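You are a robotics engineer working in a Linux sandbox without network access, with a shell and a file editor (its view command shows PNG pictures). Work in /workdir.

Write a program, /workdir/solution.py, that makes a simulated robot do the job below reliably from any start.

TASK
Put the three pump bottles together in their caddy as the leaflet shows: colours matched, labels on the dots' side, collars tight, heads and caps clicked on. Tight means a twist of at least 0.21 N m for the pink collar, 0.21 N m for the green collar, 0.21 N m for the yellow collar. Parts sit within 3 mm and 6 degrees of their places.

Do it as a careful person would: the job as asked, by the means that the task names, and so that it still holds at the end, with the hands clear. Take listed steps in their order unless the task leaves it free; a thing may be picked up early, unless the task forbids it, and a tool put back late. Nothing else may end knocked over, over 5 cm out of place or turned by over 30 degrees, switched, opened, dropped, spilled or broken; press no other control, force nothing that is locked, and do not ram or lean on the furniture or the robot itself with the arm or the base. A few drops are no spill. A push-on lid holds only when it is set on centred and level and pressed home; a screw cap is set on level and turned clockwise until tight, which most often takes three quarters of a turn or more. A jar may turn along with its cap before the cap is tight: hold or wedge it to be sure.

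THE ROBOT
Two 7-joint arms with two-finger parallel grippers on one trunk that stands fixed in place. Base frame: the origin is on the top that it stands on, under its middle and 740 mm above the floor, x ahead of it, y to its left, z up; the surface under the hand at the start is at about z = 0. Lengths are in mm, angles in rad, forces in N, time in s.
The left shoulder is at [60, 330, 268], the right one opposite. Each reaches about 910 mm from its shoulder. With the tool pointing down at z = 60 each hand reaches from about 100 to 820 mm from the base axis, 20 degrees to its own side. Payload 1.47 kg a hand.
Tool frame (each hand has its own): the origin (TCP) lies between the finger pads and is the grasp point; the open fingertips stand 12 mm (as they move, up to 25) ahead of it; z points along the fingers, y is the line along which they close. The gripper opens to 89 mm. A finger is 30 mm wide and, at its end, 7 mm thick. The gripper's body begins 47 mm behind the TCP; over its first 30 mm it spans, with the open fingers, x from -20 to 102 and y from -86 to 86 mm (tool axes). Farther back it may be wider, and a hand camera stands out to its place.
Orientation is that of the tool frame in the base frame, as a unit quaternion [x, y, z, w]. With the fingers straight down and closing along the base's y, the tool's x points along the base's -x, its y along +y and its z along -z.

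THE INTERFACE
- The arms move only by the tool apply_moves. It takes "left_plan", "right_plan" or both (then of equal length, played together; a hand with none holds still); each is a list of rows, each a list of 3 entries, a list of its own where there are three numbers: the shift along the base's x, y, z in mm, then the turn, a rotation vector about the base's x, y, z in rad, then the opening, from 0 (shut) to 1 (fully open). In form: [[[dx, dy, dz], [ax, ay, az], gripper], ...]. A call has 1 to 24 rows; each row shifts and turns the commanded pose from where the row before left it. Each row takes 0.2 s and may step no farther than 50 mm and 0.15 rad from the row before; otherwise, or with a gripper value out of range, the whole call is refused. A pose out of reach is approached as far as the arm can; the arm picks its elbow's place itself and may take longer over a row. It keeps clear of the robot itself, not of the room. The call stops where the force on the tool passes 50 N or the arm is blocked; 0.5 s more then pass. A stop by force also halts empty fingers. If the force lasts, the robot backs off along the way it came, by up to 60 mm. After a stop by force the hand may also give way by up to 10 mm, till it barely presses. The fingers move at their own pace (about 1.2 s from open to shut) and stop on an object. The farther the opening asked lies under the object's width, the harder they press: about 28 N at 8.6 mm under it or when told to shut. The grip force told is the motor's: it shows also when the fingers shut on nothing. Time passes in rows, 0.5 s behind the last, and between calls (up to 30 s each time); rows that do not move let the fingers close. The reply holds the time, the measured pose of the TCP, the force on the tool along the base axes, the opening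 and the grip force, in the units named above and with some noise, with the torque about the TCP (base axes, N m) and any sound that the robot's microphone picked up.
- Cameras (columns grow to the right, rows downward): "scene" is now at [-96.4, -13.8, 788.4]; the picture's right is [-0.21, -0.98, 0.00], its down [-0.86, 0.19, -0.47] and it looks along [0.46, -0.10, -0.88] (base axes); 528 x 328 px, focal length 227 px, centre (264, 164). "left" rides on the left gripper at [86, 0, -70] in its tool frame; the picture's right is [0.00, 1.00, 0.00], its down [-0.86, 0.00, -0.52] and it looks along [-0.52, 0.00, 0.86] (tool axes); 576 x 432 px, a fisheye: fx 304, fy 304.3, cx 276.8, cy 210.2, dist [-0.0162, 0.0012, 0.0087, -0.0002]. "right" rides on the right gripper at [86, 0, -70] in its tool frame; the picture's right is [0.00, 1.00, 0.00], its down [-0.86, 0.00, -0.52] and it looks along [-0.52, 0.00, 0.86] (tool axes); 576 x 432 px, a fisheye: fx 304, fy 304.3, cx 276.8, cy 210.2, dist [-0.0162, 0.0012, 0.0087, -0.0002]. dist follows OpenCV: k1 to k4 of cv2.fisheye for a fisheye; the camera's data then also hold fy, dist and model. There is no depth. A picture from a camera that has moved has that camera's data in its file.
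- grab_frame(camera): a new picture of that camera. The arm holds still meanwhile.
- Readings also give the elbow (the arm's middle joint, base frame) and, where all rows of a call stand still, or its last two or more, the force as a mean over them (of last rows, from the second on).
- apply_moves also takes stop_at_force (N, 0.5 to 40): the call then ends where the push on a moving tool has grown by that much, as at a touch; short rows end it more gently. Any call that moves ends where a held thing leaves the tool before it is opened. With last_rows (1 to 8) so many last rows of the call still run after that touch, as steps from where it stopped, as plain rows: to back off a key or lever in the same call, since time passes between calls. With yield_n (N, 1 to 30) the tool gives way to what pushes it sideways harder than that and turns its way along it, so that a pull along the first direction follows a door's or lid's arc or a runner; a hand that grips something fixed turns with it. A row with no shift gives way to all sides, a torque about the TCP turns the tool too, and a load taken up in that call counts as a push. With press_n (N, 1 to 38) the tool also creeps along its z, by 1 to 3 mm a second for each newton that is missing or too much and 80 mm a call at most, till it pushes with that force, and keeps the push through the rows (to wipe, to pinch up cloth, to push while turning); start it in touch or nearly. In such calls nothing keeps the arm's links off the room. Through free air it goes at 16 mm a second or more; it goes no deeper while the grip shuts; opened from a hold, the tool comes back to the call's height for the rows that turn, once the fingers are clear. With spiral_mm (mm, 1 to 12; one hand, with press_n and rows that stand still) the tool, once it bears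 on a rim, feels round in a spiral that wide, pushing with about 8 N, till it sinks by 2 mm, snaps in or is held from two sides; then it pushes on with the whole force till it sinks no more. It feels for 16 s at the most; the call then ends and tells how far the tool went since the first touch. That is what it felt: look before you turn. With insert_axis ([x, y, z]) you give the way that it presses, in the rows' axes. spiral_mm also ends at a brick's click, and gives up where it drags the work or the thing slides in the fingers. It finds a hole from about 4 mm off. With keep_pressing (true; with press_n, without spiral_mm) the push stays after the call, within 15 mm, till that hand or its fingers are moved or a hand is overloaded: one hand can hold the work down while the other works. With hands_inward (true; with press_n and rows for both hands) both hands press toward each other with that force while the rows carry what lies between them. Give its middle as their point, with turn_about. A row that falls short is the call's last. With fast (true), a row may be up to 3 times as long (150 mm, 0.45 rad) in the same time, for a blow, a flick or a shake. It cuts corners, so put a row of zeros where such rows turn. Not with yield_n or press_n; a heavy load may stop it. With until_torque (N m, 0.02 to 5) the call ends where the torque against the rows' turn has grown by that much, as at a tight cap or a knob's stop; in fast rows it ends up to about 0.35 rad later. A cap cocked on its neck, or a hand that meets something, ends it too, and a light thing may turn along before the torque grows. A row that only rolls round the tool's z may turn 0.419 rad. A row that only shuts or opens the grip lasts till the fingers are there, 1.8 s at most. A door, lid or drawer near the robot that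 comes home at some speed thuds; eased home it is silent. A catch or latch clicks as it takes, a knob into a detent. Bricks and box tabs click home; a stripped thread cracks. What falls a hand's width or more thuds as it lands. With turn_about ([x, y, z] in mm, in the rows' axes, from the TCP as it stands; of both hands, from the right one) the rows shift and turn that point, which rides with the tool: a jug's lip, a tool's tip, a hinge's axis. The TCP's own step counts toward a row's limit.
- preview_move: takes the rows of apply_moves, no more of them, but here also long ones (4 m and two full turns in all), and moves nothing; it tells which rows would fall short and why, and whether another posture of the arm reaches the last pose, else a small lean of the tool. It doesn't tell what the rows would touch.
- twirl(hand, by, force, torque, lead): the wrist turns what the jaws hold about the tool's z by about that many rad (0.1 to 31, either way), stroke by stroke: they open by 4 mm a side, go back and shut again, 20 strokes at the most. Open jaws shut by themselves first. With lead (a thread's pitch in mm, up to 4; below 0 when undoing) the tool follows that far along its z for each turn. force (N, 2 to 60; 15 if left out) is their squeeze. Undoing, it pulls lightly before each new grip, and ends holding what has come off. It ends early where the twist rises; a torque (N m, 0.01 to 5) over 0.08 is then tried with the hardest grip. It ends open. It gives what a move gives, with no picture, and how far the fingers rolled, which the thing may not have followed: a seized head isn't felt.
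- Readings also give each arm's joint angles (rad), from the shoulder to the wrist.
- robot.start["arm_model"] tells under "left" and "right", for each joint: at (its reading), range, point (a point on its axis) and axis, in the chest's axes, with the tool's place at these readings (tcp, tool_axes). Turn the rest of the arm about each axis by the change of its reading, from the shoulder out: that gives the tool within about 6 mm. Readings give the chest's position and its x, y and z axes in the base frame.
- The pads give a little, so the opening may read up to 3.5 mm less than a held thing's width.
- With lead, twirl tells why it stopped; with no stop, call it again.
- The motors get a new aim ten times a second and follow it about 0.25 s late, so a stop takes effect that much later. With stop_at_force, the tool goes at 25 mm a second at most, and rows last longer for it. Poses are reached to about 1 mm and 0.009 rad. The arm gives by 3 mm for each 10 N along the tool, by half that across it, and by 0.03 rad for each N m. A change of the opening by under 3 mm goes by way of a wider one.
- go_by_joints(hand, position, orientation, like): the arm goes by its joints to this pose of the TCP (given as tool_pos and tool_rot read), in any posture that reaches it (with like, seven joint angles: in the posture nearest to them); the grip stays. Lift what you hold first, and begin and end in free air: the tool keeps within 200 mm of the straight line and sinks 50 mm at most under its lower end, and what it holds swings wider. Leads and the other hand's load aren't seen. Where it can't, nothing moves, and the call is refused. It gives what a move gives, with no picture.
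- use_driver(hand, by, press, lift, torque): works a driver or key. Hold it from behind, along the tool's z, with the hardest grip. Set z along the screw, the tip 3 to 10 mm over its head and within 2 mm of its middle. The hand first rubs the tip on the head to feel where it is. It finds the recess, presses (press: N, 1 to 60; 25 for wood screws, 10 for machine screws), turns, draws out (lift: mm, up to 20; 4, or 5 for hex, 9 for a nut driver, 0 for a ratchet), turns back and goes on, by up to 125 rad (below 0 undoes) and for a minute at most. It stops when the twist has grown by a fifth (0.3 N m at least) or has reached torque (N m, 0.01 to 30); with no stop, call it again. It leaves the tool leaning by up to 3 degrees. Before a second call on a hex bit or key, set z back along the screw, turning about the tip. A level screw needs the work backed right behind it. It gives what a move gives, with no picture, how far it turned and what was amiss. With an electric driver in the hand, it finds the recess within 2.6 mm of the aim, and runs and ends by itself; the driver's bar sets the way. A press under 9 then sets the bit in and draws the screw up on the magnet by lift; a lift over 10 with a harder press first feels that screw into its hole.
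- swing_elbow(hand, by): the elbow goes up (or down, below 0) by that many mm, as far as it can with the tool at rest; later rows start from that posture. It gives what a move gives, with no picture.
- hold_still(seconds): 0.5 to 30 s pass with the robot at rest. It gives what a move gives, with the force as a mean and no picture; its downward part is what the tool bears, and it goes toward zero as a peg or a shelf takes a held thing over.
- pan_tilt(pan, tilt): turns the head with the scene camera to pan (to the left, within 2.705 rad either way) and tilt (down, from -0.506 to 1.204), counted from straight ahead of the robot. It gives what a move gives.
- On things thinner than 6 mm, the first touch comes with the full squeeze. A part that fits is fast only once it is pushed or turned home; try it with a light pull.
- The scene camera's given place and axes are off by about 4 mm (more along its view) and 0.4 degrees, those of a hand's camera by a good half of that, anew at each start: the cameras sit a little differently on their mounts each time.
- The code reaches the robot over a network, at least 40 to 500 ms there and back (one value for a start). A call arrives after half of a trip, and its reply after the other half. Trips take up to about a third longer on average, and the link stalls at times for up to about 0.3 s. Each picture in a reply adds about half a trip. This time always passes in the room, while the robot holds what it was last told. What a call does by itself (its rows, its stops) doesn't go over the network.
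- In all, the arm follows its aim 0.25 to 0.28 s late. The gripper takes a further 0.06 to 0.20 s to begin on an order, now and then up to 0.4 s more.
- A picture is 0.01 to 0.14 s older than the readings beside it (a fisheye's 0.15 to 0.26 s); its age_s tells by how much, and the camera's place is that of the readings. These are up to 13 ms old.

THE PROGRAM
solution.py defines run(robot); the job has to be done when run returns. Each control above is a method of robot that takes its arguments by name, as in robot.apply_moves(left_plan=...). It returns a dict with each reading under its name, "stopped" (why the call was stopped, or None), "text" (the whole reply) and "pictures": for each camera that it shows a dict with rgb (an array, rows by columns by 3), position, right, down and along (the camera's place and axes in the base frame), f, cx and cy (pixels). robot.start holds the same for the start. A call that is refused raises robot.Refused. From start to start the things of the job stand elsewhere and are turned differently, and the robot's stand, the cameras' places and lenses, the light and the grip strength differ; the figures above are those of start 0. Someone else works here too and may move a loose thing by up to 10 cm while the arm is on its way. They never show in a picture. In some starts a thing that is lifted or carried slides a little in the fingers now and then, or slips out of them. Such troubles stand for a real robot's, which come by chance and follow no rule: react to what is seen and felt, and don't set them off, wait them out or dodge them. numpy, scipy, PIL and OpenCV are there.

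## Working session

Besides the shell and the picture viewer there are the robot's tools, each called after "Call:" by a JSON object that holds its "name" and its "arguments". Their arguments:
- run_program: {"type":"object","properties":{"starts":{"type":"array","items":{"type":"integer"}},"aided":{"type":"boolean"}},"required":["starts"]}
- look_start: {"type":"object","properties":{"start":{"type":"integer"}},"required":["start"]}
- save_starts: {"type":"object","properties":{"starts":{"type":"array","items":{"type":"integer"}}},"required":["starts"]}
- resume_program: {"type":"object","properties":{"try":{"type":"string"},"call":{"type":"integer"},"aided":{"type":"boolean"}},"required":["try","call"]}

Start 0 reads:
time_s: 0.0
left_tool_pos: [407.2, 220.1, 319.7]
left_tool_rot: [0.0, 1.0, 0.0, 0.001]
left_wrist_force: [-0.5, -0.8, 0.7]
left_moment: [-0.02, 0.0, -0.01]
left_grip_width: 88.7
left_finger_force: 0.1
left_joint angles: [1.454, -0.677, -0.834, 2.135, -0.485, 1.51, -2.367]
left_elbow: [82.4, 488.7, 520.2]
right_tool_pos: [444.3, -130.0, 274.9]
right_tool_rot: [0.0, 1.0, 0.0, 0.0]
right_wrist_force: [0.7, 0.3, 0.5]
right_moment: [0.03, 0.01, 0.01]
right_grip_width: 88.8
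right_finger_force: 0.0
right_joint angles: [0.915, -0.162, -0.405, 2.066, -0.068, 1.225, -2.606]
right_elbow: [74.9, -342.5, 565.3]
chest position: [0.1, -0.1, 268.0]
chest axes: [[1.0, 0.0, 0.0], [0.0, 1.0, 0.0], [0.0, 0.0, 1.0]]
head pan, tilt: [-0.215, 1.08]
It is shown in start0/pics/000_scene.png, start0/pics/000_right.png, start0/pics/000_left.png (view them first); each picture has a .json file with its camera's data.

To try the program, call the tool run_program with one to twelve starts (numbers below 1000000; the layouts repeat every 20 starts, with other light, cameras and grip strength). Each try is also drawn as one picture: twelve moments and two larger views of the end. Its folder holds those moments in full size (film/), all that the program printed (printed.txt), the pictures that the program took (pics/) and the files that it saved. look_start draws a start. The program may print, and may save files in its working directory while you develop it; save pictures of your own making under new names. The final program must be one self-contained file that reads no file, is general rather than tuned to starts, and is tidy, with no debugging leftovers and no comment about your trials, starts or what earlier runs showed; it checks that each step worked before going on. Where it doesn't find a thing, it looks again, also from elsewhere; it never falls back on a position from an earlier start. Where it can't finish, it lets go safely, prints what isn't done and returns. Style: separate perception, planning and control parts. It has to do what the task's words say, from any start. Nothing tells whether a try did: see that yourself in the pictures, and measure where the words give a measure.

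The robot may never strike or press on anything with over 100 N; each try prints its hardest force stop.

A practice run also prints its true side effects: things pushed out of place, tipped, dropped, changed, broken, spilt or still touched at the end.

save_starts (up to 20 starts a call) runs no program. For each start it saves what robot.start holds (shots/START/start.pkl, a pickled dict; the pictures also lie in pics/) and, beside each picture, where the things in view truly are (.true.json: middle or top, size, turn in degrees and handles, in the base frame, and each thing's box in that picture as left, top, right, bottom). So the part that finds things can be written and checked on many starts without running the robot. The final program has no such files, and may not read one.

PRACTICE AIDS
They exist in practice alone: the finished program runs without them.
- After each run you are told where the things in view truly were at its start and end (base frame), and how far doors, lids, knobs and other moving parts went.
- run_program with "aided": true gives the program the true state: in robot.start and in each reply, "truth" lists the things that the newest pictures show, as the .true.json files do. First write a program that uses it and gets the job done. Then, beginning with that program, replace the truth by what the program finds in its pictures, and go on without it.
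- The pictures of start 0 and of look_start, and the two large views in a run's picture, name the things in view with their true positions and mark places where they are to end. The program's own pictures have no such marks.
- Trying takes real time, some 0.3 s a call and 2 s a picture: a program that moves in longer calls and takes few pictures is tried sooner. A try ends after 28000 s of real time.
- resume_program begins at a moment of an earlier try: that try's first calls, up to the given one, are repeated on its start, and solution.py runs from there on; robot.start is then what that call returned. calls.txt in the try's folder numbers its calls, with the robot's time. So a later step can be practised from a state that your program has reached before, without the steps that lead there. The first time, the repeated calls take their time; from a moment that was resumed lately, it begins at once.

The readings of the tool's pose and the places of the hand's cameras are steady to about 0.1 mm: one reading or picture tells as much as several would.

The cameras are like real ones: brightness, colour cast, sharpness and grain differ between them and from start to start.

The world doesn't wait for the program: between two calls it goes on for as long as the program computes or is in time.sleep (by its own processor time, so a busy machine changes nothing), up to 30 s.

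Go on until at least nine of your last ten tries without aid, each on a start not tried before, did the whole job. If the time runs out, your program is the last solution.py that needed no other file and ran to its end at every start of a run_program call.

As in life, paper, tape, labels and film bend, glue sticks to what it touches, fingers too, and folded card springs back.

```bash
cd /workdir && ls -laR . | head -50 && for f in start0/pics/*.json; do echo $f; cat $f; echo; done; nproc; free -g; python3 -c "import cv2, scipy, numpy; print(cv2.__version__, scipy.__version__, numpy.__version__)"; pip list 2>/dev/null
```

```text
.:
total 16
drwxr-xr-x  4 agent agent 4096 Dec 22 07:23 .
drwxr-xr-x 22 root  root  4096 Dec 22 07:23 ..
drwxr-xr-x  2 agent agent 4096 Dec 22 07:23 pics
drwxr-xr-x  3 agent agent 4096 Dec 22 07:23 start0

./pics:
total 8
drwxr-xr-x 2 agent agent 4096 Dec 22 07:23 .
drwxr-xr-x 4 agent agent 4096 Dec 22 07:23 ..

./start0:
total 12
drwxr-xr-x 3 agent agent 4096 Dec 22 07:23 .
drwxr-xr-x 4 agent agent 4096 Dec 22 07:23 ..
drwxr-xr-x 2 agent agent 4096 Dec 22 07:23 pics

./start0/pics:
total 872
drwxr-xr-x 2 agent agent   4096 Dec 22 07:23 .
drwxr-xr-x 3 agent agent   4096 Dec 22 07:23 ..
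-rw-r--r-- 1 agent agent    269 Jan  1  1970 000_left.json
-rw-r--r-- 1 agent agent 316288 Jan  1  1970 000_left.png
-rw-r--r-- 1 agent agent    270 Jan  1  1970 000_right.json
-rw-r--r-- 1 agent agent 307515 Jan  1  1970 000_right.png
-rw-r--r-- 1 agent agent    196 Jan  1  1970 000_scene.json
-rw-r--r-- 1 agent agent 238048 Jan  1  1970 000_scene.png
start0/pics/000_left.json
{"position": [322.0, 220.5, 389.3], "right": [-0.0006, 1.0, 0.0001], "down": [0.8548, 0.0005, 0.5189], "along": [0.5189, 0.0004, -0.8548], "f": 304.0, "cx": 276.8, "cy": 210.2, "fy": 304.3, "dist": [-0.0162, 0.0012, 0.0087, -0.0002], "model": "fisheye", "age_s": 0.246}
start0/pics/000_right.json
{"position": [358.8, -129.4, 345.5], "right": [-0.0003, 1.0, -0.0005], "down": [0.8554, 0.0005, 0.518], "along": [0.518, -0.0003, -0.8554], "f": 304.0, "cx": 276.8, "cy": 210.2, "fy": 304.3, "dist": [-0.0162, 0.0012, 0.0087, -0.0002], "model": "fisheye", "age_s": 0.174}
start0/pics/000_scene.json
{"position": [-96.4, -13.8, 788.4], "right": [-0.2123, -0.9772, 0.0], "down": [-0.8618, 0.1873, -0.4714], "along": [0.4606, -0.1001, -0.8819], "f": 226.6, "cx": 264.0, "cy": 164.0, "age_s": 0.047}
2
               total        used        free      shared  buff/cache   available
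Mem:               3           0           3           0           0           3
Swap:              0           0           0
4.12.0 1.16.1 2.3.5
```

View /workdir/start0/pics/000_scene.png

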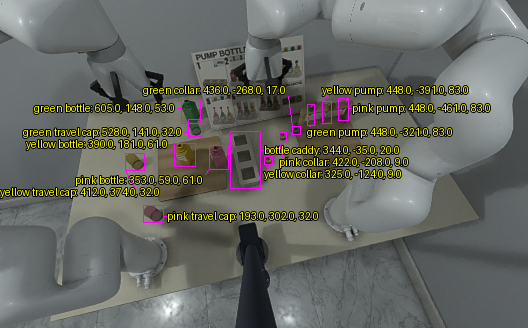

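View /workdir/start0/pics/000_right.png

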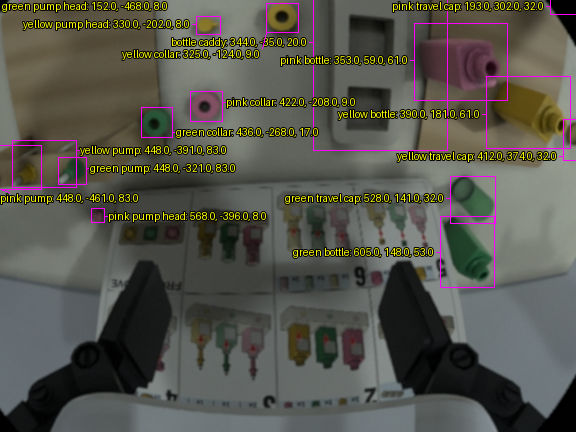

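View /workdir/start0/pics/000_left.png

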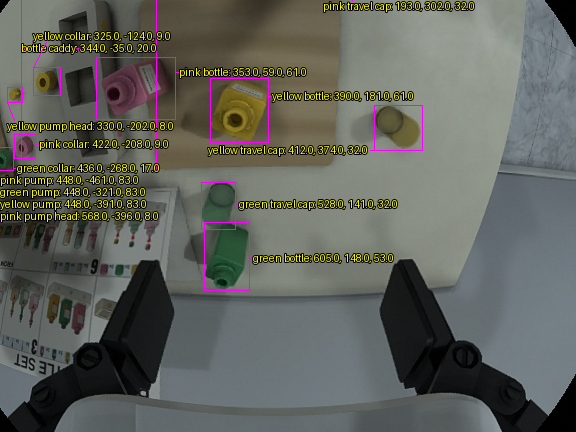

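Call:
{"name": "save_starts", "arguments": {"starts": [0,1,2,3,4,5,6,7,8,9,10,11,12,13,14,15,16,17,18,19]}}

```text
shots/0: start.pkl, pics/000_scene.true.json, pics/000_right.true.json, pics/000_left.true.json
shots/1: start.pkl, pics/000_scene.true.json, pics/000_right.true.json, pics/000_left.true.json
shots/2: start.pkl, pics/000_scene.true.json, pics/000_right.true.json, pics/000_left.true.json
shots/3: start.pkl, pics/000_scene.true.json, pics/000_right.true.json, pics/000_left.true.json
shots/4: start.pkl, pics/000_scene.true.json, pics/000_right.true.json, pics/000_left.true.json
shots/5: start.pkl, pics/000_scene.true.json, pics/000_right.true.json, pics/000_left.true.json
shots/6: start.pkl, pics/000_scene.true.json, pics/000_right.true.json, pics/000_left.true.json
shots/7: start.pkl, pics/000_scene.true.json, pics/000_right.true.json, pics/000_left.true.json
shots/8: start.pkl, pics/000_scene.true.json, pics/000_right.true.json, pics/000_left.true.json
shots/9: start.pkl, pics/000_scene.true.json, pics/000_right.true.json, pics/000_left.true.json
shots/10: start.pkl, pics/000_scene.true.json, pics/000_right.true.json, pics/000_left.true.json
shots/11: start.pkl, pics/000_scene.true.json, pics/000_right.true.json, pics/000_left.true.json
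shots/12: start.pkl, pics/000_scene.true.json, pics/000_right.true.json, pics/000_left.true.json
shots/13: start.pkl, pics/000_scene.true.json, pics/000_right.true.json, pics/000_left.true.json
shots/14: start.pkl, pics/000_scene.true.json, pics/000_right.true.json, pics/000_left.true.json
shots/15: start.pkl, pics/000_scene.true.json, pics/000_right.true.json, pics/000_left.true.json
shots/16: start.pkl, pics/000_scene.true.json, pics/000_right.true.json, pics/000_left.true.json
shots/17: start.pkl, pics/000_scene.true.json, pics/000_right.true.json, pics/000_left.true.json
shots/18: start.pkl, pics/000_scene.true.json, pics/000_right.true.json, pics/000_left.true.json
shots/19: start.pkl, pics/000_scene.true.json, pics/000_right.true.json, pics/000_left.true.json
```

Call:
{"name": "look_start", "arguments": {"start": 1}}

```text
time_s: 0.0
left_tool_pos: [402.7, 228.4, 289.8]
left_tool_rot: [-0.001, 1.0, 0.0, 0.001]
left_wrist_force: [0.4, 0.9, -0.2]
left_moment: [0.03, -0.01, -0.02]
left_grip_width: 88.9
left_finger_force: 0.1
left_joint angles: [1.421, -0.714, -0.85, 2.234, -0.52, 1.447, -2.358]
left_elbow: [76.7, 497.4, 511.1]
right_tool_pos: [385.0, -71.3, 303.8]
right_tool_rot: [0.0, 1.0, 0.0, 0.0]
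right_wrist_force: [0.4, -0.6, 0.0]
right_moment: [0.01, -0.02, 0.0]
right_grip_width: 88.6
right_finger_force: 0.1
right_joint angles: [0.714, -0.216, -0.038, 2.053, -0.009, 1.306, -2.463]
right_elbow: [52.8, -342.4, 566.0]
chest position: [-0.1, -0.0, 267.9]
chest axes: [[1.0, 0.0004, 0.0], [-0.0004, 1.0, 0.0], [0.0, 0.0, 1.0]]
head pan, tilt: [0.047, 1.063]
pictures: runs/002_start1/pics/000_scene.png, runs/002_start1/pics/000_right.png, runs/002_start1/pics/000_left.png
```

```bash
cd /workdir && ls -R shots/0 runs | head -40; cat shots/0/pics/000_scene.true.json; echo; python3 -c "
import pickle
d=pickle.load(open('shots/0/start.pkl','rb'))
for k,v in d.items():
    if k=='pictures':
        for c,p in v.items(): print(c,{a:(b if a!='rgb' else b.shape) for a,b in p.items()})
    else: print(k,repr(v))
"
```

```text
runs:
002_start1

runs/002_start1:
pics

runs/002_start1/pics:
000_left.json
000_left.png
000_right.json
000_right.png
000_scene.json
000_scene.png

shots/0:
pics
start.pkl

shots/0/pics:
000_left.json
000_left.png
000_left.true.json
000_right.json
000_right.png
000_right.true.json
000_scene.json
000_scene.png
000_scene.true.json
{"time_s": 0.0, "things": [{"name": "bottle caddy", "centre": [344.0, -35.0, 20.0], "size": [228.0, 76.0, 40.0], "yaw": -179.0, "tilt": 0, "foot_top_z": [0.0, 40.0], "box": [230, 131, 260, 188]}, {"name": "pink bottle", "centre": [353.0, 59.0, 61.0], "size": [46.0, 46.0, 106.0], "yaw": -163.0, "tilt": 0, "foot_top_z": [8.0, 114.0], "box": [209, 145, 228, 169]}, {"name": "pink pump", "centre": [448.0, -461.0, 83.0], "size": [21.0, 21.0, 125.0], "yaw": -90.0, "tilt": 0, "foot_top_z": [20.0, 145.0], "box": [338, 98, 348, 120]}, {"name": "green bottle", "centre": [605.0, 148.0, 53.0], "size": [46.0, 46.0, 106.0], "yaw": 63.0, "tilt":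 0, "foot_top_z": [0.0, 106.0], "box": [181, 99, 200, 123]}, {"name": "green pump", "centre": [448.0, -321.0, 83.0], "size": [21.0, 21.0, 125.0], "yaw": -90.0, "tilt": 0, "foot_top_z": [20.0, 145.0], "box": [307, 104, 314, 125]}, {"name": "yellow bottle", "centre": [390.0, 181.0, 61.0], "size": [46.0, 46.0, 106.0], "yaw": -113.0, "tilt": 0, "foot_top_z": [8.0, 114.0], "box": [174, 143, 195, 166]}, {"name": "yellow pump", "centre": [448.0, -391.0, 83.0], "size": [21.0, 21.0, 125.0], "yaw": -90.0, "tilt": 0, "foot_top_z": [20.0, 145.0], "box": [322, 101, 331, 123]}, {"name": "pink collar", "centre": [422.0, -208.0, 9.0], "size": [31.0, 31.0, 18.0], "yaw": -14.0, "tilt": 0, "foot_top_z": [0.0, 18.0], "box": [279, 132, 286, 141]}, {"name": "pink pump head", "centre": [568.0, -396.0, 8.0], "size": [17.0, 23.0, 15.0], "yaw": -151.0, "tilt": 0, "foot_top_z": [0.0, 15.0]}, {"name": "pink travel cap", "centre": [193.0, 302.0, 32.0], "size": [39.0, 39.0, 64.0], "yaw": -38.0, "tilt": 0, "foot_top_z": [0.0, 64.0], "box": [143, 205, 163, 222]}, {"name": "green collar", "centre": [436.0, -268.0, 17.0], "size": [31.0, 31.0, 18.0], "yaw": 33.0, "tilt": 0, "foot_top_z": [8.0, 26.0], "box": [292, 126, 300, 134]}, {"name": "green pump head", "centre": [152.0, -468.0, 8.0], "size": [17.0, 23.0, 15.0], "yaw": -163.0, "tilt": 0, "foot_top_z": [0.0, 15.0]}, {"name": "green travel cap", "centre": [528.0, 141.0, 32.0], "size": [39.0, 39.0, 64.0], "yaw": -129.0, "tilt": 0, "foot_top_z": [0.0, 64.0], "box": [188, 119, 201, 136]}, {"name": "yellow collar", "centre": [325.0, -124.0, 9.0], "size": [31.0, 31.0, 18.0], "yaw": 24.0, "tilt": 0, "foot_top_z": [0.0, 18.0], "box": [264, 156, 272, 164]}, {"name": "yellow pump head", "centre": [330.0, -202.0, 8.0], "size": [17.0, 23.0, 15.0], "yaw": 178.0, "tilt":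 0, "foot_top_z": [0.0, 15.0]}, {"name": "yellow travel cap", "centre": [412.0, 374.0, 32.0], "size": [39.0, 39.0, 64.0], "yaw": 88.0, "tilt": 0, "foot_top_z": [0.0, 64.0], "box": [125, 153, 144, 170]}]}
stopped None
text 'time_s: 0.0\nleft_tool_pos: [407.2, 220.1, 319.7]\nleft_tool_rot: [0.0, 1.0, 0.0, 0.001]\nleft_wrist_force: [-0.5, -0.8, 0.7]\nleft_moment: [-0.02, 0.0, -0.01]\nleft_grip_width: 88.7\nleft_finger_force: 0.1\nleft_joint angles: [1.454, -0.677, -0.834, 2.135, -0.485, 1.51, -2.367]\nleft_elbow: [82.4, 488.7, 520.2]\nright_tool_pos: [444.3, -130.0, 274.9]\nright_tool_rot: [0.0, 1.0, 0.0, 0.0]\nright_wrist_force: [0.7, 0.3, 0.5]\nright_moment: [0.03, 0.01, 0.01]\nright_grip_width: 88.8\nright_finger_force: 0.0\nright_joint angles: [0.915, -0.162, -0.405, 2.066, -0.068, 1.225, -2.606]\nright_elbow: [74.9, -342.5, 565.3]\nchest position: [0.1, -0.1, 268.0]\nchest axes: [[1.0, 0.0, 0.0], [0.0, 1.0, 0.0], [0.0, 0.0, 1.0]]\nhead pan, tilt: [-0.215, 1.08]'
time_s 0.0
left_tool_pos [407.2, 220.1, 319.7]
left_tool_rot [0.0, 1.0, 0.0, 0.001]
left_wrist_force [-0.5, -0.8, 0.7]
left_moment [-0.02, 0.0, -0.01]
left_grip_width 88.7
left_finger_force 0.1
left_joint angles [1.454, -0.677, -0.834, 2.135, -0.485, 1.51, -2.367]
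left_elbow [82.4, 488.7, 520.2]
right_tool_pos [444.3, -130.0, 274.9]
right_tool_rot [0.0, 1.0, 0.0, 0.0]
right_wrist_force [0.7, 0.3, 0.5]
right_moment [0.03, 0.01, 0.01]
right_grip_width 88.8
right_finger_force 0.0
right_joint angles [0.915, -0.162, -0.405, 2.066, -0.068, 1.225, -2.606]
right_elbow [74.9, -342.5, 565.3]
chest position [0.1, -0.1, 268.0]
chest axes [[1.0, 0.0, 0.0], [0.0, 1.0, 0.0], [0.0, 0.0, 1.0]]
head pan, tilt [-0.215, 1.08]
scene {'position': array([-96.4, -13.8, 788.4]), 'right': array([-0.2123, -0.9772,  0.    ]), 'down': array([-0.8618,  0.1873, -0.4714]), 'along': array([ 0.4606, -0.1001, -0.8819]), 'f': 226.6, 'cx': 264.0, 'cy': 164.0, 'age_s': 0.047, 'rgb': (328, 528, 3)}
right {'position': array([ 358.8, -129.4,  345.5]), 'right': array([-3.e-04,  1.e+00, -5.e-04]), 'down': array([8.554e-01, 5.000e-04, 5.180e-01]), 'along': array([ 5.180e-01, -3.000e-04, -8.554e-01]), 'f': 304.0, 'cx': 276.8, 'cy': 210.2, 'fy': 304.3, 'dist': array([-0.0162,  0.0012,  0.0087, -0.0002]), 'model': 'fisheye', 'age_s': 0.174, 'rgb': (432, 576, 3)}
left {'position': array([322. , 220.5, 389.3]), 'right': array([-6.e-04,  1.e+00,  1.e-04]), 'down': array([8.548e-01, 5.000e-04, 5.189e-01]), 'along': array([ 5.189e-01,  4.000e-04, -8.548e-01]), 'f': 304.0, 'cx': 276.8, 'cy': 210.2, 'fy': 304.3, 'dist': array([-0.0162,  0.0012,  0.0087, -0.0002]), 'model': 'fisheye', 'age_s': 0.246, 'rgb': (432, 576, 3)}
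arm_model {'left': {'at': [1.45299, -0.67754, -0.83374, 2.13401, -0.4845, 1.51023, -2.36579], 'range': [[-3.05433, 3.05433], [-2.02458, 2.05949], [-3.05433, 3.05433], [-0.05236, 3.15905], [-3.05433, 3.05433], [-1.65806, 3.10669], [-3.05433, 3.05433]], 'point': [[60.0, 330.0, 0.0], [60.0, 330.0, 0.0], [38.4, 512.4, 228.3], [80.3, 489.7, 250.4], [352.6, 273.3, 298.4], [352.6, 273.3, 298.4], [407.0, 220.1, 201.5]], 'axis': [[0.0, 0.0, -1.0], [0.9931, 0.1175, 0.0], [0.0736, -0.6225, -0.7792], [0.5997, 0.6519, -0.4641], [-0.713, 0.6986, 0.0598], [0.6999, 0.7143, 0.0009], [-0.001, -0.0002, 1.0]], 'slides': [False, False, False, False, False, False, False], 'tcp': [407.2, 220.1, 51.7], 'tool_axes': [[-1.0, -0.0005, -0.001], [-0.0005, 1.0, 0.0002], [0.001, 0.0002, -1.0]]}, 'right': {'at': [0.91385, -0.16162, -0.40509, 2.06595, -0.06754, 1.22505, -2.60525], 'range': [[-3.05433, 3.05433], [-2.02458, 2.05949], [-3.05433, 3.05433], [-0.05236, 3.15905], [-3.05433, 3.05433], [-1.65806, 3.10669], [-3.05433, 3.05433]], 'point': [[60.0, -330.0, 0.0], [60.0, -330.0, 0.0], [31.2, -367.3, 289.2], [76.7, -342.3, 297.0], [378.9, -168.7, 253.7], [378.9, -168.7, 253.7], [444.2, -129.9, 156.7]], 'axis': [[0.0, 0.0, 1.0], [-0.7919, 0.6107, 0.0], [-0.0983, -0.1274, 0.987], [-0.4902, 0.8693, 0.0634], [0.8087, 0.4807, -0.3389], [-0.511, 0.8596, 0.0], [0.0, 0.0, -1.0]], 'slides': [False, False, False, False, False, False, False], 'tcp': [444.2, -129.9, 6.9], 'tool_axes': [[-1.0, 0.0, 0.0], [0.0, 1.0, 0.0], [0.0, 0.0, -1.0]]}}
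```

View /workdir/runs/002_start1/pics/000_scene.png

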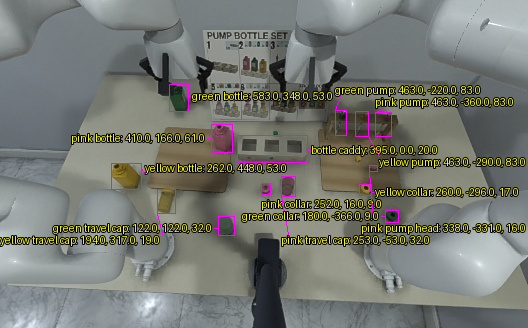

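```bash
cd /workdir && cat > tr.py <<'E'
import json,glob
def truth(s):
    T={}
    for c in ['scene','right','left']:
        for t in json.load(open(f'shots/{s}/pics/000_{c}.true.json'))['things']:
            T[t['name']]=t
    return T
if __name__=='__main__':
    keys=set()
    for s in range(20):
        T=truth(s)
        print('---',s,len(T))
        for n in sorted(T,key=lambda n:n.split(' ',1)[::-1]):
            t=T[n]; keys|=set(t)
            print('  %-18s'%n,[int(x) for x in t['centre']],[int(x) for x in t['size']],int(t['yaw']),t['tilt'],[int(x) for x in t['foot_top_z']])
    print(keys)
E
python3 tr.py | head -190
```

```text
--- 0 16
  green bottle       [605, 148, 53] [46, 46, 106] 63 0 [0, 106]
  pink bottle        [353, 59, 61] [46, 46, 106] -163 0 [8, 114]
  yellow bottle      [390, 181, 61] [46, 46, 106] -113 0 [8, 114]
  bottle caddy       [344, -35, 20] [228, 76, 40] -179 0 [0, 40]
  green collar       [436, -268, 17] [31, 31, 18] 33 0 [8, 26]
  pink collar        [422, -208, 9] [31, 31, 18] -14 0 [0, 18]
  yellow collar      [325, -124, 9] [31, 31, 18] 24 0 [0, 18]
  green pump         [448, -321, 83] [21, 21, 125] -90 0 [20, 145]
  pink pump          [448, -461, 83] [21, 21, 125] -90 0 [20, 145]
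  yellow pump        [448, -391, 83] [21, 21, 125] -90 0 [20, 145]
  green pump head    [152, -468, 8] [17, 23, 15] -163 0 [0, 15]
  pink pump head     [568, -396, 8] [17, 23, 15] -151 0 [0, 15]
  yellow pump head   [330, -202, 8] [17, 23, 15] 178 0 [0, 15]
  green travel cap   [528, 141, 32] [39, 39, 64] -129 0 [0, 64]
  pink travel cap    [193, 302, 32] [39, 39, 64] -38 0 [0, 64]
  yellow travel cap  [412, 374, 32] [39, 39, 64] 88 0 [0, 64]
--- 1 16
  green bottle       [583, 348, 53] [46, 46, 106] 5 0 [0, 106]
  pink bottle        [410, 166, 61] [46, 46, 106] 162 0 [8, 114]
  yellow bottle      [262, 448, 53] [46, 46, 106] -180 0 [0, 106]
  bottle caddy       [395, 0, 20] [228, 76, 40] -90 0 [0, 40]
  green collar       [180, -366, 9] [31, 31, 18] 179 0 [0, 18]
  pink collar        [252, 16, 9] [31, 31, 18] -23 0 [0, 18]
  yellow collar      [260, -296, 17] [31, 31, 18] -101 0 [8, 26]
  green pump         [463, -220, 83] [21, 21, 125] -90 0 [20, 145]
  pink pump          [463, -360, 83] [21, 21, 125] -90 0 [20, 145]
  yellow pump        [463, -290, 83] [21, 21, 125] -90 0 [20, 145]
  green pump head    [464, -13, 8] [17, 23, 15] -58 0 [0, 15]
  pink pump head     [338, -331, 16] [17, 23, 15] -174 0 [8, 23]
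  yellow pump head   [367, -287, 16] [17, 23, 15] -118 0 [8, 23]
  green travel cap   [122, 122, 32] [39, 39, 64] 36 0 [0, 64]
  pink travel cap    [253, -53, 32] [39, 39, 64] 155 0 [0, 64]
  yellow travel cap  [194, 317, 19] [39, 39, 64] 88 90 [-4, 43]
--- 2 16
  green bottle       [209, 308, 61] [46, 46, 106] 110 0 [8, 114]
  pink bottle        [328, 178, 61] [46, 46, 106] 59 0 [8, 114]
  yellow bottle      [69, 157, 53] [46, 46, 106] -167 0 [0, 106]
  bottle caddy       [305, 10, 20] [228, 76, 40] -101 0 [0, 40]
  green collar       [130, -33, 9] [31, 31, 18] -174 0 [0, 18]
  pink collar        [456, -357, 9] [31, 31, 18] 120 0 [0, 18]
  yellow collar      [387, -462, 9] [31, 31, 18] 53 0 [0, 18]
  green pump         [344, -222, 83] [21, 21, 125] -91 0 [20, 145]
  pink pump          [340, -362, 83] [21, 21, 125] -91 0 [20, 145]
  yellow pump        [342, -292, 83] [21, 21, 125] -91 0 [20, 145]
  green pump head    [188, 23, 8] [17, 23, 15] 108 0 [0, 15]
  pink pump head     [247, -368, 16] [17, 23, 15] -25 0 [8, 23]
  yellow pump head   [216, -232, 16] [17, 23, 15] -15 0 [8, 23]
  green travel cap   [173, 118, 32] [39, 39, 64] -6 0 [0, 64]
  pink travel cap    [292, 486, 32] [39, 39, 64] 177 0 [0, 64]
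  yellow travel cap  [442, 383, 19] [39, 39, 64] -84 90 [-4, 43]
--- 3 16
  green bottle       [337, 358, 53] [46, 46, 106] -162 0 [0, 106]
  pink bottle        [317, 199, 61] [46, 46, 106] -22 0 [8, 114]
  yellow bottle      [385, 65, 61] [46, 46, 106] -33 0 [8, 114]
  bottle caddy       [317, -128, 20] [228, 76, 40] 42 0 [0, 40]
  green collar       [282, -354, 17] [31, 31, 18] 27 0 [8, 26]
  pink collar        [293, -510, 17] [31, 31, 18] -152 0 [8, 26]
  yellow collar      [311, -287, 9] [31, 31, 18] 103 0 [0, 18]
  green pump         [380, -374, 83] [21, 21, 125] -83 0 [20, 145]
  pink pump          [397, -513, 83] [21, 21, 125] -83 0 [20, 145]
  yellow pump        [389, -443, 83] [21, 21, 125] -83 0 [20, 145]
  green pump head    [165, -496, 7] [17, 23, 15] -69 90 [-6, 20]
  pink pump head     [175, -369, 16] [17, 23, 15] -90 0 [8, 23]
  yellow pump head   [164, -221, 8] [17, 23, 15] -118 0 [0, 15]
  green travel cap   [335, 297, 36] [39, 39, 64] 91 45 [0, 73]
  pink travel cap    [92, 9, 32] [39, 39, 64] 16 0 [0, 64]
  yellow travel cap  [301, 84, 40] [39, 39, 64] -168 0 [8, 72]
--- 4 16
  green bottle       [169, 270, 23] [46, 46, 106] -75 90 [0, 46]
  pink bottle        [608, 368, 53] [46, 46, 106] -87 0 [0, 106]
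  yellow bottle      [183, 144, 53] [46, 46, 106] -179 0 [0, 106]
  bottle caddy       [350, -21, 20] [228, 76, 40] -133 0 [0, 40]
  green collar       [176, -213, 9] [31, 31, 18] -56 0 [0, 18]
  pink collar        [518, -333, 9] [31, 31, 18] -53 0 [0, 18]
  yellow collar      [342, -189, 17] [31, 31, 18] 103 0 [8, 26]
  green pump         [463, -220, 83] [21, 21, 125] -90 0 [20, 145]
  pink pump          [463, -360, 83] [21, 21, 125] -90 0 [20, 145]
  yellow pump        [463, -290, 83] [21, 21, 125] -90 0 [20, 145]
  green pump head    [487, -25, 8] [17, 23, 15] 3 0 [0, 15]
  pink pump head     [436, -453, 8] [17, 23, 15] -141 0 [0, 15]
  yellow pump head   [391, -248, 16] [17, 23, 15] 80 0 [8, 23]
  green travel cap   [421, 141, 32] [39, 39, 64] 45 0 [0, 64]
  pink travel cap    [280, 389, 40] [39, 39, 64] -3 0 [8, 72]
  yellow travel cap  [370, 426, 40] [39, 39, 64] -61 0 [8, 72]
--- 5 16
  green bottle       [85, 161, 53] [46, 46, 106] -118 0 [0, 106]
  pink bottle        [174, 313, 61] [46, 46, 106] 130 0 [8, 114]
  yellow bottle      [370, 411, 23] [46, 46, 106] -59 90 [0, 46]
  bottle caddy       [183, -105, 20] [228, 76, 40] -16 0 [0, 40]
  green collar       [305, -331, 17] [31, 31, 18] -3 0 [8, 26]
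  pink collar        [95, -418, 9] [31, 31, 18] -11 0 [0, 18]
  yellow collar      [192, -398, 17] [31, 31, 18] -63 0 [8, 26]
  green pump         [363, -270, 83] [21, 21, 125] -90 0 [20, 145]
  pink pump          [363, -410, 83] [21, 21, 125] -90 0 [20, 145]
  yellow pump        [363, -340, 83] [21, 21, 125] -90 0 [20, 145]
  green pump head    [303, -261, 16] [17, 23, 15] -103 0 [8, 23]
  pink pump head     [68, -225, 8] [17, 23, 15] -95 0 [0, 15]
  yellow pump head   [140, -211, 7] [17, 23, 15] -136 90 [-6, 20]
  green travel cap   [353, 61, 32] [39, 39, 64] 78 0 [0, 64]
  pink travel cap    [255, 31, 32] [39, 39, 64] 154 0 [0, 64]
  yellow travel cap  [96, 14, 32] [39, 39, 64] 36 0 [0, 64]
--- 6 16
  green bottle       [556, 367, 23] [46, 46, 106] -4 90 [0, 46]
  pink bottle        [185, 419, 53] [46, 46, 106] -143 0 [0, 106]
  yellow bottle      [385, 232, 61] [46, 46, 106] -29 0 [8, 114]
  bottle caddy       [423, -2, 20] [228, 76, 40] -111 0 [0, 40]
  green collar       [376, -470, 9] [31, 31, 18] 171 0 [0, 18]
  pink collar        [525, -285, 9] [31, 31, 18] -96 0 [0, 18]
  yellow collar      [243, 21, 9] [31, 31, 18] 83 0 [0, 18]
  green pump         [454, -225, 83] [21, 21, 125] -98 0 [20, 145]
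  pink pump          [435, -364, 83] [21, 21, 125] -98 0 [20, 145]
  yellow pump        [444, -295, 83] [21, 21, 125] -98 0 [20, 145]
  green pump head    [279, -415, 8] [17, 23, 15] -5 90 [-2, 18]
  pink pump head     [575, -258, 8] [17, 23, 15] -107 0 [0, 15]
  yellow pump head   [274, -81, 8] [17, 23, 15] 176 0 [0, 15]
  green travel cap   [395, 349, 40] [39, 39, 64] 1 0 [8, 72]
  pink travel cap    [251, 206, 40] [39, 39, 64] -42 0 [8, 72]
  yellow travel cap  [416, 476, 19] [39, 39, 64] -98 90 [0, 39]
--- 7 16
  green bottle       [464, -128, 53] [46, 46, 106] 169 0 [0, 106]
  pink bottle        [199, 332, 23] [46, 46, 106] 79 90 [0, 46]
  yellow bottle      [642, 254, 53] [46, 46, 106] -33 0 [0, 106]
  bottle caddy       [361, -33, 20] [228, 76, 40] -91 0 [0, 40]
  green collar       [315, -387, 17] [31, 31, 18] 178 0 [8, 26]
  pink collar        [77, -173, 9] [31, 31, 18] 98 0 [0, 18]
  yellow collar      [203, -507, 9] [31, 31, 18] -159 0 [0, 18]
  green pump         [463, -270, 83] [21, 21, 125] -90 0 [20, 145]
  pink pump          [463, -410, 83] [21, 21, 125] -90 0 [20, 145]
  yellow pump        [463, -340, 83] [21, 21, 125] -90 0 [20, 145]
  green pump head    [162, -206, 8] [17, 23, 15] -119 0 [0, 15]
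  pink pump head     [526, -295, 8] [17, 23, 15] 139 0 [0, 15]
  yellow pump head   [219, -139, 8] [17, 23, 15] -145 0 [0, 15]
  green travel cap   [330, 357, 40] [39, 39, 64] -109 0 [8, 72]
  pink travel cap    [250, -43, 32] [39, 39, 64] -177 0 [0, 64]
  yellow travel cap  [189, 106, 32] [39, 39, 64] -110 0 [0, 64]
--- 8 16
  green bottle       [406, 377, 61] [46, 46, 106] -114 0 [8, 114]
  pink bottle        [395, 197, 61] [46, 46, 106] 42 0 [8, 114]
  yellow bottle      [631, 379, 53] [46, 46, 106] -162 0 [0, 106]
  bottle caddy       [317, 33, 20] [228, 76, 40] -169 0 [0, 40]
  green collar       [339, -251, 17] [31, 31, 18] -90 0 [8, 26]
  pink collar        [417, -114, 9] [31, 31, 18] 152 0 [0, 18]
  yellow collar      [204, -98, 9] [31, 31, 18] 71 0 [0, 18]
  green pump         [463, -220, 83] [21, 21, 125] -90 0 [20, 145]
  pink pump          [463, -360, 83] [21, 21, 125] -90 0 [20, 145]
  yellow pump        [463, -290, 83] [21, 21, 125] -90 0 [20, 145]
  green pump head    [425, -57, 8] [17, 23, 15] 72 0 [0, 15]
  pink pump head     [524, -287, 8] [17, 23, 15] -171 0 [0, 15]
  yellow pump head   [313, -337, 16] [17, 23, 15] -146 0 [8, 23]
  green travel cap   [564, 286, 32] [39, 39, 64] 5 0 [0, 64]
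  pink travel cap    [99, 67, 32] [39, 39, 64] 15 0 [0, 64]
  yellow travel cap  [135, 183, 32] [39, 39, 64] 161 0 [0, 64]
--- 9 16
  green bottle       [421, 331, 61] [46, 46, 106] 59 0 [8, 114]
  pink bottle        [165, 96, 53] [46, 46, 106] 159 0 [0, 106]
  yellow bottle      [579, 372, 23] [46, 46, 106] -11 90 [0, 46]
  bottle caddy       [416, 3, 20] [228, 76, 40] 81 0 [0, 40]
  green collar       [281, -260, 17] [31, 31, 18] 94 0 [8, 26]
  pink collar        [340, -289, 17] [31, 31, 18] 180 0 [8, 26]
  yellow collar      [200, -255, 9] [31, 31, 18] -42 0 [0, 18]
  green pump         [457, -241, 83] [21, 21, 125] -91 0 [20, 145]
  pink pump          [455, -381, 83] [21, 21, 125] -91 0 [20, 145]
  yellow pump        [456, -311, 83] [21, 21, 125] -91 0 [20, 145]
  green pump head    [528, -351, 8] [17, 23, 15] 137 0 [0, 15]
  pink pump head     [225, 40, 8] [17, 23, 15] -179 0 [0, 15]
  yellow pump head   [621, -269, 8] [17, 23, 15] 122 0 [0, 15]
  green travel cap   [286, 345, 40] [39, 39, 64] 21 0 [8, 72]
  pink travel cap    [315, 21, 32] [39, 39, 64] -127 0 [0, 64]
  yellow travel cap  [406, 493, 32] [39, 39, 64] 115 0 [0, 64]
--- 10 16
  green bottle       [343, -88, 53] [46, 46, 106] -73 0 [0, 106]
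  pink bottle        [138, 254, 53] [46, 46, 106] 46 0 [0, 106]
  yellow bottle      [544, 286, 53] [46, 46, 106] -35 0 [0, 106]
  bottle caddy       [191, -149, 20] [228, 76, 40] -109 0 [0, 40]
  green collar       [255, -618, 9] [31, 31, 18] 42 0 [0, 18]
  pink collar        [450, -632, 9] [31, 31, 18] 36 0 [0, 18]
  yellow collar      [487, -403, 9] [31, 31, 18] 114 0 [0, 18]
  green pump         [413, -370, 83] [21, 21, 125] -90 0 [20, 145]
  pink pump          [413, -510, 83] [21, 21, 125] -90 0 [20, 145]
  yellow pump        [413, -440, 83] [21, 21, 125] -90 0 [20, 145]
  green pump head    [192, -307, 8] [17, 23, 15] 77 0 [0, 15]
  pink pump head     [57, -425, 8] [17, 23, 15] -169 0 [0, 15]
  yellow pump head   [192, -345, 8] [17, 23, 15] -99 90 [-2, 18]
  green travel cap   [209, 85, 40] [39, 39, 64] 87 0 [8, 72]
  pink travel cap    [280, 357, 32] [39, 39, 64] -61 0 [0, 64]
  yellow travel cap  [418, -111, 32] [39, 39, 64] 50 0 [0, 64]
--- 11 16
  green bottle       [429, -41, 53] [46, 46, 106] 99 0 [0, 106]
  pink bottle        [151, 58, 23] [46, 46, 106] -49 90 [0, 46]
```

```bash
cd /workdir && python3 tr.py | tail -n +191
```

```text
  yellow bottle      [53, 215, 53] [46, 46, 106] -164 0 [0, 106]
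  bottle caddy       [239, -184, 20] [228, 76, 40] 164 0 [0, 40]
  green collar       [159, -460, 9] [31, 31, 18] -135 0 [0, 18]
  pink collar        [172, -628, 9] [31, 31, 18] 51 0 [0, 18]
  yellow collar      [543, -464, 9] [31, 31, 18] -60 0 [0, 18]
  green pump         [413, -370, 83] [21, 21, 125] -90 0 [20, 145]
  pink pump          [413, -510, 83] [21, 21, 125] -90 0 [20, 145]
  yellow pump        [413, -440, 83] [21, 21, 125] -90 0 [20, 145]
  green pump head    [365, -481, 16] [17, 23, 15] -153 0 [8, 23]
  pink pump head     [376, -593, 8] [17, 23, 15] 145 0 [0, 15]
  yellow pump head   [306, -405, 16] [17, 23, 15] -88 0 [8, 23]
  green travel cap   [309, 326, 32] [39, 39, 64] -6 0 [0, 64]
  pink travel cap    [428, -163, 32] [39, 39, 64] -162 0 [0, 64]
  yellow travel cap  [324, -63, 32] [39, 39, 64] -164 0 [0, 64]
--- 12 16
  green bottle       [357, 208, 61] [46, 46, 106] -69 0 [8, 114]
  pink bottle        [204, 432, 53] [46, 46, 106] 33 0 [0, 106]
  yellow bottle      [425, 124, 51] [46, 46, 106] 56 49 [-1, 104]
  bottle caddy       [387, -8, 20] [228, 76, 40] -86 0 [0, 40]
  green collar       [243, -96, 9] [31, 31, 18] 81 0 [0, 18]
  pink collar        [210, -422, 9] [31, 31, 18] 13 0 [0, 18]
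  yellow collar      [469, -39, 9] [31, 31, 18] -61 0 [0, 18]
  green pump         [463, -220, 83] [21, 21, 125] -90 0 [20, 145]
  pink pump          [463, -360, 83] [21, 21, 125] -90 0 [20, 145]
  yellow pump        [463, -290, 83] [21, 21, 125] -90 0 [20, 145]
  green pump head    [255, -211, 16] [17, 23, 15] -132 0 [8, 23]
  pink pump head     [414, -360, 16] [17, 23, 15] -179 0 [8, 23]
  yellow pump head   [536, -287, 8] [17, 23, 15] 115 0 [0, 15]
  green travel cap   [267, 133, 32] [39, 39, 64] -56 0 [0, 64]
  pink travel cap    [377, 484, 32] [39, 39, 64] 70 0 [0, 64]
  yellow travel cap  [219, 29, 32] [39, 39, 64] -83 0 [0, 64]
--- 13 16
  green bottle       [358, 374, 23] [46, 46, 106] -16 90 [0, 46]
  pink bottle        [419, 286, 61] [46, 46, 106] 69 0 [8, 114]
  yellow bottle      [519, 218, 53] [46, 46, 106] -118 0 [0, 106]
  bottle caddy       [206, -54, 20] [228, 76, 40] 20 0 [0, 40]
  green collar       [220, -245, 14] [31, 31, 18] 52 21 [-2, 30]
  pink collar        [280, -445, 17] [31, 31, 18] 37 0 [8, 26]
  yellow collar      [322, -184, 9] [31, 31, 18] -125 0 [0, 18]
  green pump         [376, -333, 83] [21, 21, 125] -98 0 [20, 145]
  pink pump          [356, -472, 83] [21, 21, 125] -98 0 [20, 145]
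  yellow pump        [366, -402, 83] [21, 21, 125] -98 0 [20, 145]
  green pump head    [266, -321, 16] [17, 23, 15] -123 0 [8, 23]
  pink pump head     [496, -428, 8] [17, 23, 15] -151 0 [0, 15]
  yellow pump head   [368, -280, 16] [17, 23, 15] -170 0 [8, 23]
  green travel cap   [71, 136, 32] [39, 39, 64] 151 0 [0, 64]
  pink travel cap    [405, -44, 32] [39, 39, 64] 129 0 [0, 64]
  yellow travel cap  [147, 144, 32] [39, 39, 64] -11 0 [0, 64]
--- 14 16
  green bottle       [448, 184, 61] [46, 46, 106] -133 0 [8, 114]
  pink bottle        [309, 376, 53] [46, 46, 106] 45 0 [0, 106]
  yellow bottle      [148, 154, 23] [46, 46, 106] 86 90 [0, 46]
  bottle caddy       [221, -127, 20] [228, 76, 40] -81 0 [0, 40]
  green collar       [405, -382, 17] [31, 31, 18] 81 0 [8, 26]
  pink collar        [102, -472, 9] [31, 31, 18] -35 0 [0, 18]
  yellow collar      [299, -489, 17] [31, 31, 18] -115 0 [8, 26]
  green pump         [463, -320, 83] [21, 21, 125] -90 0 [20, 145]
  pink pump          [463, -460, 83] [21, 21, 125] -90 0 [20, 145]
  yellow pump        [463, -390, 83] [21, 21, 125] -90 0 [20, 145]
  green pump head    [346, -75, 8] [17, 23, 15] 111 0 [0, 15]
  pink pump head     [459, -94, 8] [17, 23, 15] -34 0 [0, 15]
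  yellow pump head   [531, -324, 8] [17, 23, 15] 83 0 [0, 15]
  green travel cap   [364, 217, 40] [39, 39, 64] -176 0 [8, 72]
  pink travel cap    [413, 113, 40] [39, 39, 64] 25 0 [8, 72]
  yellow travel cap  [348, -165, 32] [39, 39, 64] 151 0 [0, 64]
--- 15 16
  green bottle       [641, 333, 53] [46, 46, 106] -74 0 [0, 106]
  pink bottle        [128, 426, 53] [46, 46, 106] -38 0 [0, 106]
  yellow bottle      [488, 320, 61] [46, 46, 106] 162 0 [8, 114]
  bottle caddy       [395, 0, 20] [228, 76, 40] -90 0 [0, 40]
  green collar       [422, -445, 9] [31, 31, 18] -82 0 [0, 18]
  pink collar        [183, -349, 9] [31, 31, 18] 71 0 [0, 18]
  yellow collar      [291, -49, 9] [31, 31, 18] -139 0 [0, 18]
  green pump         [463, -220, 83] [21, 21, 125] -90 0 [20, 145]
  pink pump          [463, -360, 83] [21, 21, 125] -90 0 [20, 145]
  yellow pump        [463, -290, 83] [21, 21, 125] -90 0 [20, 145]
  green pump head    [385, -187, 16] [17, 23, 15] -101 0 [8, 23]
  pink pump head     [208, -62, 8] [17, 23, 15] 161 0 [0, 15]
  yellow pump head   [222, -130, 8] [17, 23, 15] 138 0 [0, 15]
  green travel cap   [473, 120, 32] [39, 39, 64] 104 0 [0, 64]
  pink travel cap    [218, 120, 32] [39, 39, 64] -92 0 [0, 64]
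  yellow travel cap  [299, 114, 32] [39, 39, 64] 19 0 [0, 64]
--- 16 16
  green bottle       [193, 154, 53] [46, 46, 106] 103 0 [0, 106]
  pink bottle        [592, 234, 53] [46, 46, 106] -103 0 [0, 106]
  yellow bottle      [287, 259, 61] [46, 46, 106] -3 0 [8, 114]
  bottle caddy       [352, -143, 20] [228, 76, 40] -23 0 [0, 40]
  green collar       [605, -494, 9] [31, 31, 18] -89 0 [0, 18]
  pink collar        [399, -368, 17] [31, 31, 18] -143 0 [8, 26]
  yellow collar      [170, -210, 9] [31, 31, 18] 81 0 [0, 18]
  green pump         [463, -320, 83] [21, 21, 125] -90 0 [20, 145]
  pink pump          [463, -460, 83] [21, 21, 125] -90 0 [20, 145]
  yellow pump        [463, -390, 83] [21, 21, 125] -90 0 [20, 145]
  green pump head    [140, -144, 8] [17, 23, 15] 36 0 [0, 15]
  pink pump head     [575, -417, 8] [17, 23, 15] -90 0 [0, 15]
  yellow pump head   [223, -346, 8] [17, 23, 15] 44 0 [0, 15]
  green travel cap   [435, 131, 40] [39, 39, 64] -103 0 [8, 72]
  pink travel cap    [175, -45, 32] [39, 39, 64] -157 0 [0, 64]
  yellow travel cap  [290, 159, 40] [39, 39, 64] 0 0 [8, 72]
--- 17 16
  green bottle       [352, 450, 23] [46, 46, 106] 89 90 [0, 46]
  pink bottle        [484, 337, 53] [46, 46, 106] 109 0 [0, 106]
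  yellow bottle      [316, 54, 23] [46, 46, 106] 79 90 [0, 46]
  bottle caddy       [323, -61, 20] [228, 76, 40] -139 0 [0, 40]
  green collar       [276, -543, 9] [31, 31, 18] -173 0 [0, 18]
  pink collar        [242, -257, 17] [31, 31, 18] 53 0 [8, 26]
  yellow collar      [317, -343, 17] [31, 31, 18] -71 0 [8, 26]
  green pump         [413, -270, 83] [21, 21, 125] -90 0 [20, 145]
  pink pump          [413, -410, 83] [21, 21, 125] -90 0 [20, 145]
  yellow pump        [413, -340, 83] [21, 21, 125] -90 0 [20, 145]
  green pump head    [568, -368, 8] [17, 23, 15] 179 0 [0, 15]
  pink pump head     [136, -249, 8] [17, 23, 15] -157 0 [0, 15]
  yellow pump head   [312, -271, 16] [17, 23, 15] -144 0 [8, 23]
  green travel cap   [242, 83, 32] [39, 39, 64] 7 0 [0, 64]
  pink travel cap    [99, 23, 32] [39, 39, 64] 125 0 [0, 64]
  yellow travel cap  [561, 216, 32] [39, 39, 64] 127 0 [0, 64]
--- 18 16
  green bottle       [294, -41, 53] [46, 46, 106] 172 0 [0, 106]
  pink bottle        [600, 230, 53] [46, 46, 106] 80 0 [0, 106]
  yellow bottle      [201, 196, 53] [46, 46, 106] -36 0 [0, 106]
  bottle caddy       [171, -87, 20] [228, 76, 40] 86 0 [0, 40]
  green collar       [275, -545, 9] [31, 31, 18] -84 0 [0, 18]
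  pink collar        [346, -421, 17] [31, 31, 18] -22 0 [8, 26]
  yellow collar      [417, -176, 9] [31, 31, 18] -52 0 [0, 18]
  green pump         [463, -320, 83] [21, 21, 125] -90 0 [20, 145]
  pink pump          [463, -460, 83] [21, 21, 125] -90 0 [20, 145]
  yellow pump        [463, -390, 83] [21, 21, 125] -90 0 [20, 145]
  green pump head    [417, -585, 8] [17, 23, 15] -25 0 [0, 15]
  pink pump head     [333, -103, 8] [17, 23, 15] -163 0 [0, 15]
  yellow pump head   [397, -364, 16] [17, 23, 15] 47 0 [8, 23]
  green travel cap   [278, 261, 40] [39, 39, 64] 144 0 [8, 72]
  pink travel cap    [494, 356, 32] [39, 39, 64] 112 0 [0, 64]
  yellow travel cap  [425, 187, 40] [39, 39, 64] -21 0 [8, 72]
--- 19 16
  green bottle       [227, 244, 53] [46, 46, 106] 143 0 [0, 106]
  pink bottle        [537, 209, 53] [46, 46, 106] 42 0 [0, 106]
  yellow bottle      [200, 89, 53] [46, 46, 106] 24 0 [0, 106]
  bottle caddy       [367, -158, 20] [228, 76, 40] 167 0 [0, 40]
  green collar       [415, -414, 17] [31, 31, 18] -47 0 [8, 26]
  pink collar        [404, -281, 9] [31, 31, 18] 66 0 [0, 18]
  yellow collar      [334, -358, 15] [31, 31, 18] 11 26 [-1, 31]
  green pump         [463, -420, 83] [21, 21, 125] -90 0 [20, 145]
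  pink pump          [463, -560, 83] [21, 21, 125] -90 0 [20, 145]
  yellow pump        [463, -490, 83] [21, 21, 125] -90 0 [20, 145]
  green pump head    [102, -449, 8] [17, 23, 15] -28 0 [0, 15]
  pink pump head     [306, -285, 8] [17, 23, 15] -2 0 [0, 15]
  yellow pump head   [363, -644, 8] [17, 23, 15] 77 0 [0, 15]
  green travel cap   [249, -52, 32] [39, 39, 64] -29 0 [0, 64]
  pink travel cap    [569, 86, 32] [39, 39, 64] 155 0 [0, 64]
  yellow travel cap  [292, 137, 40] [39, 39, 64] -46 0 [8, 72]
{'size', 'tilt', 'name', 'yaw', 'box', 'centre', 'foot_top_z'}
```

```bash
cd /workdir && mkdir -p v && cat > mos.py <<'E'
import pickle,cv2,numpy as np,sys
def load(s): return pickle.load(open(f'shots/{s}/start.pkl','rb'))
for g in range(0,20,4):
    ims=[cv2.resize(load(s)['pictures']['scene']['rgb'][...,::-1],None,fx=1.8,fy=1.8,interpolation=cv2.INTER_CUBIC) for s in range(g,g+4)]
    cv2.imwrite(f'v/sc{g}.png',np.vstack([np.hstack(ims[:2]),np.hstack(ims[2:])]))
E
python3 mos.py
```

```text
(no output)
```

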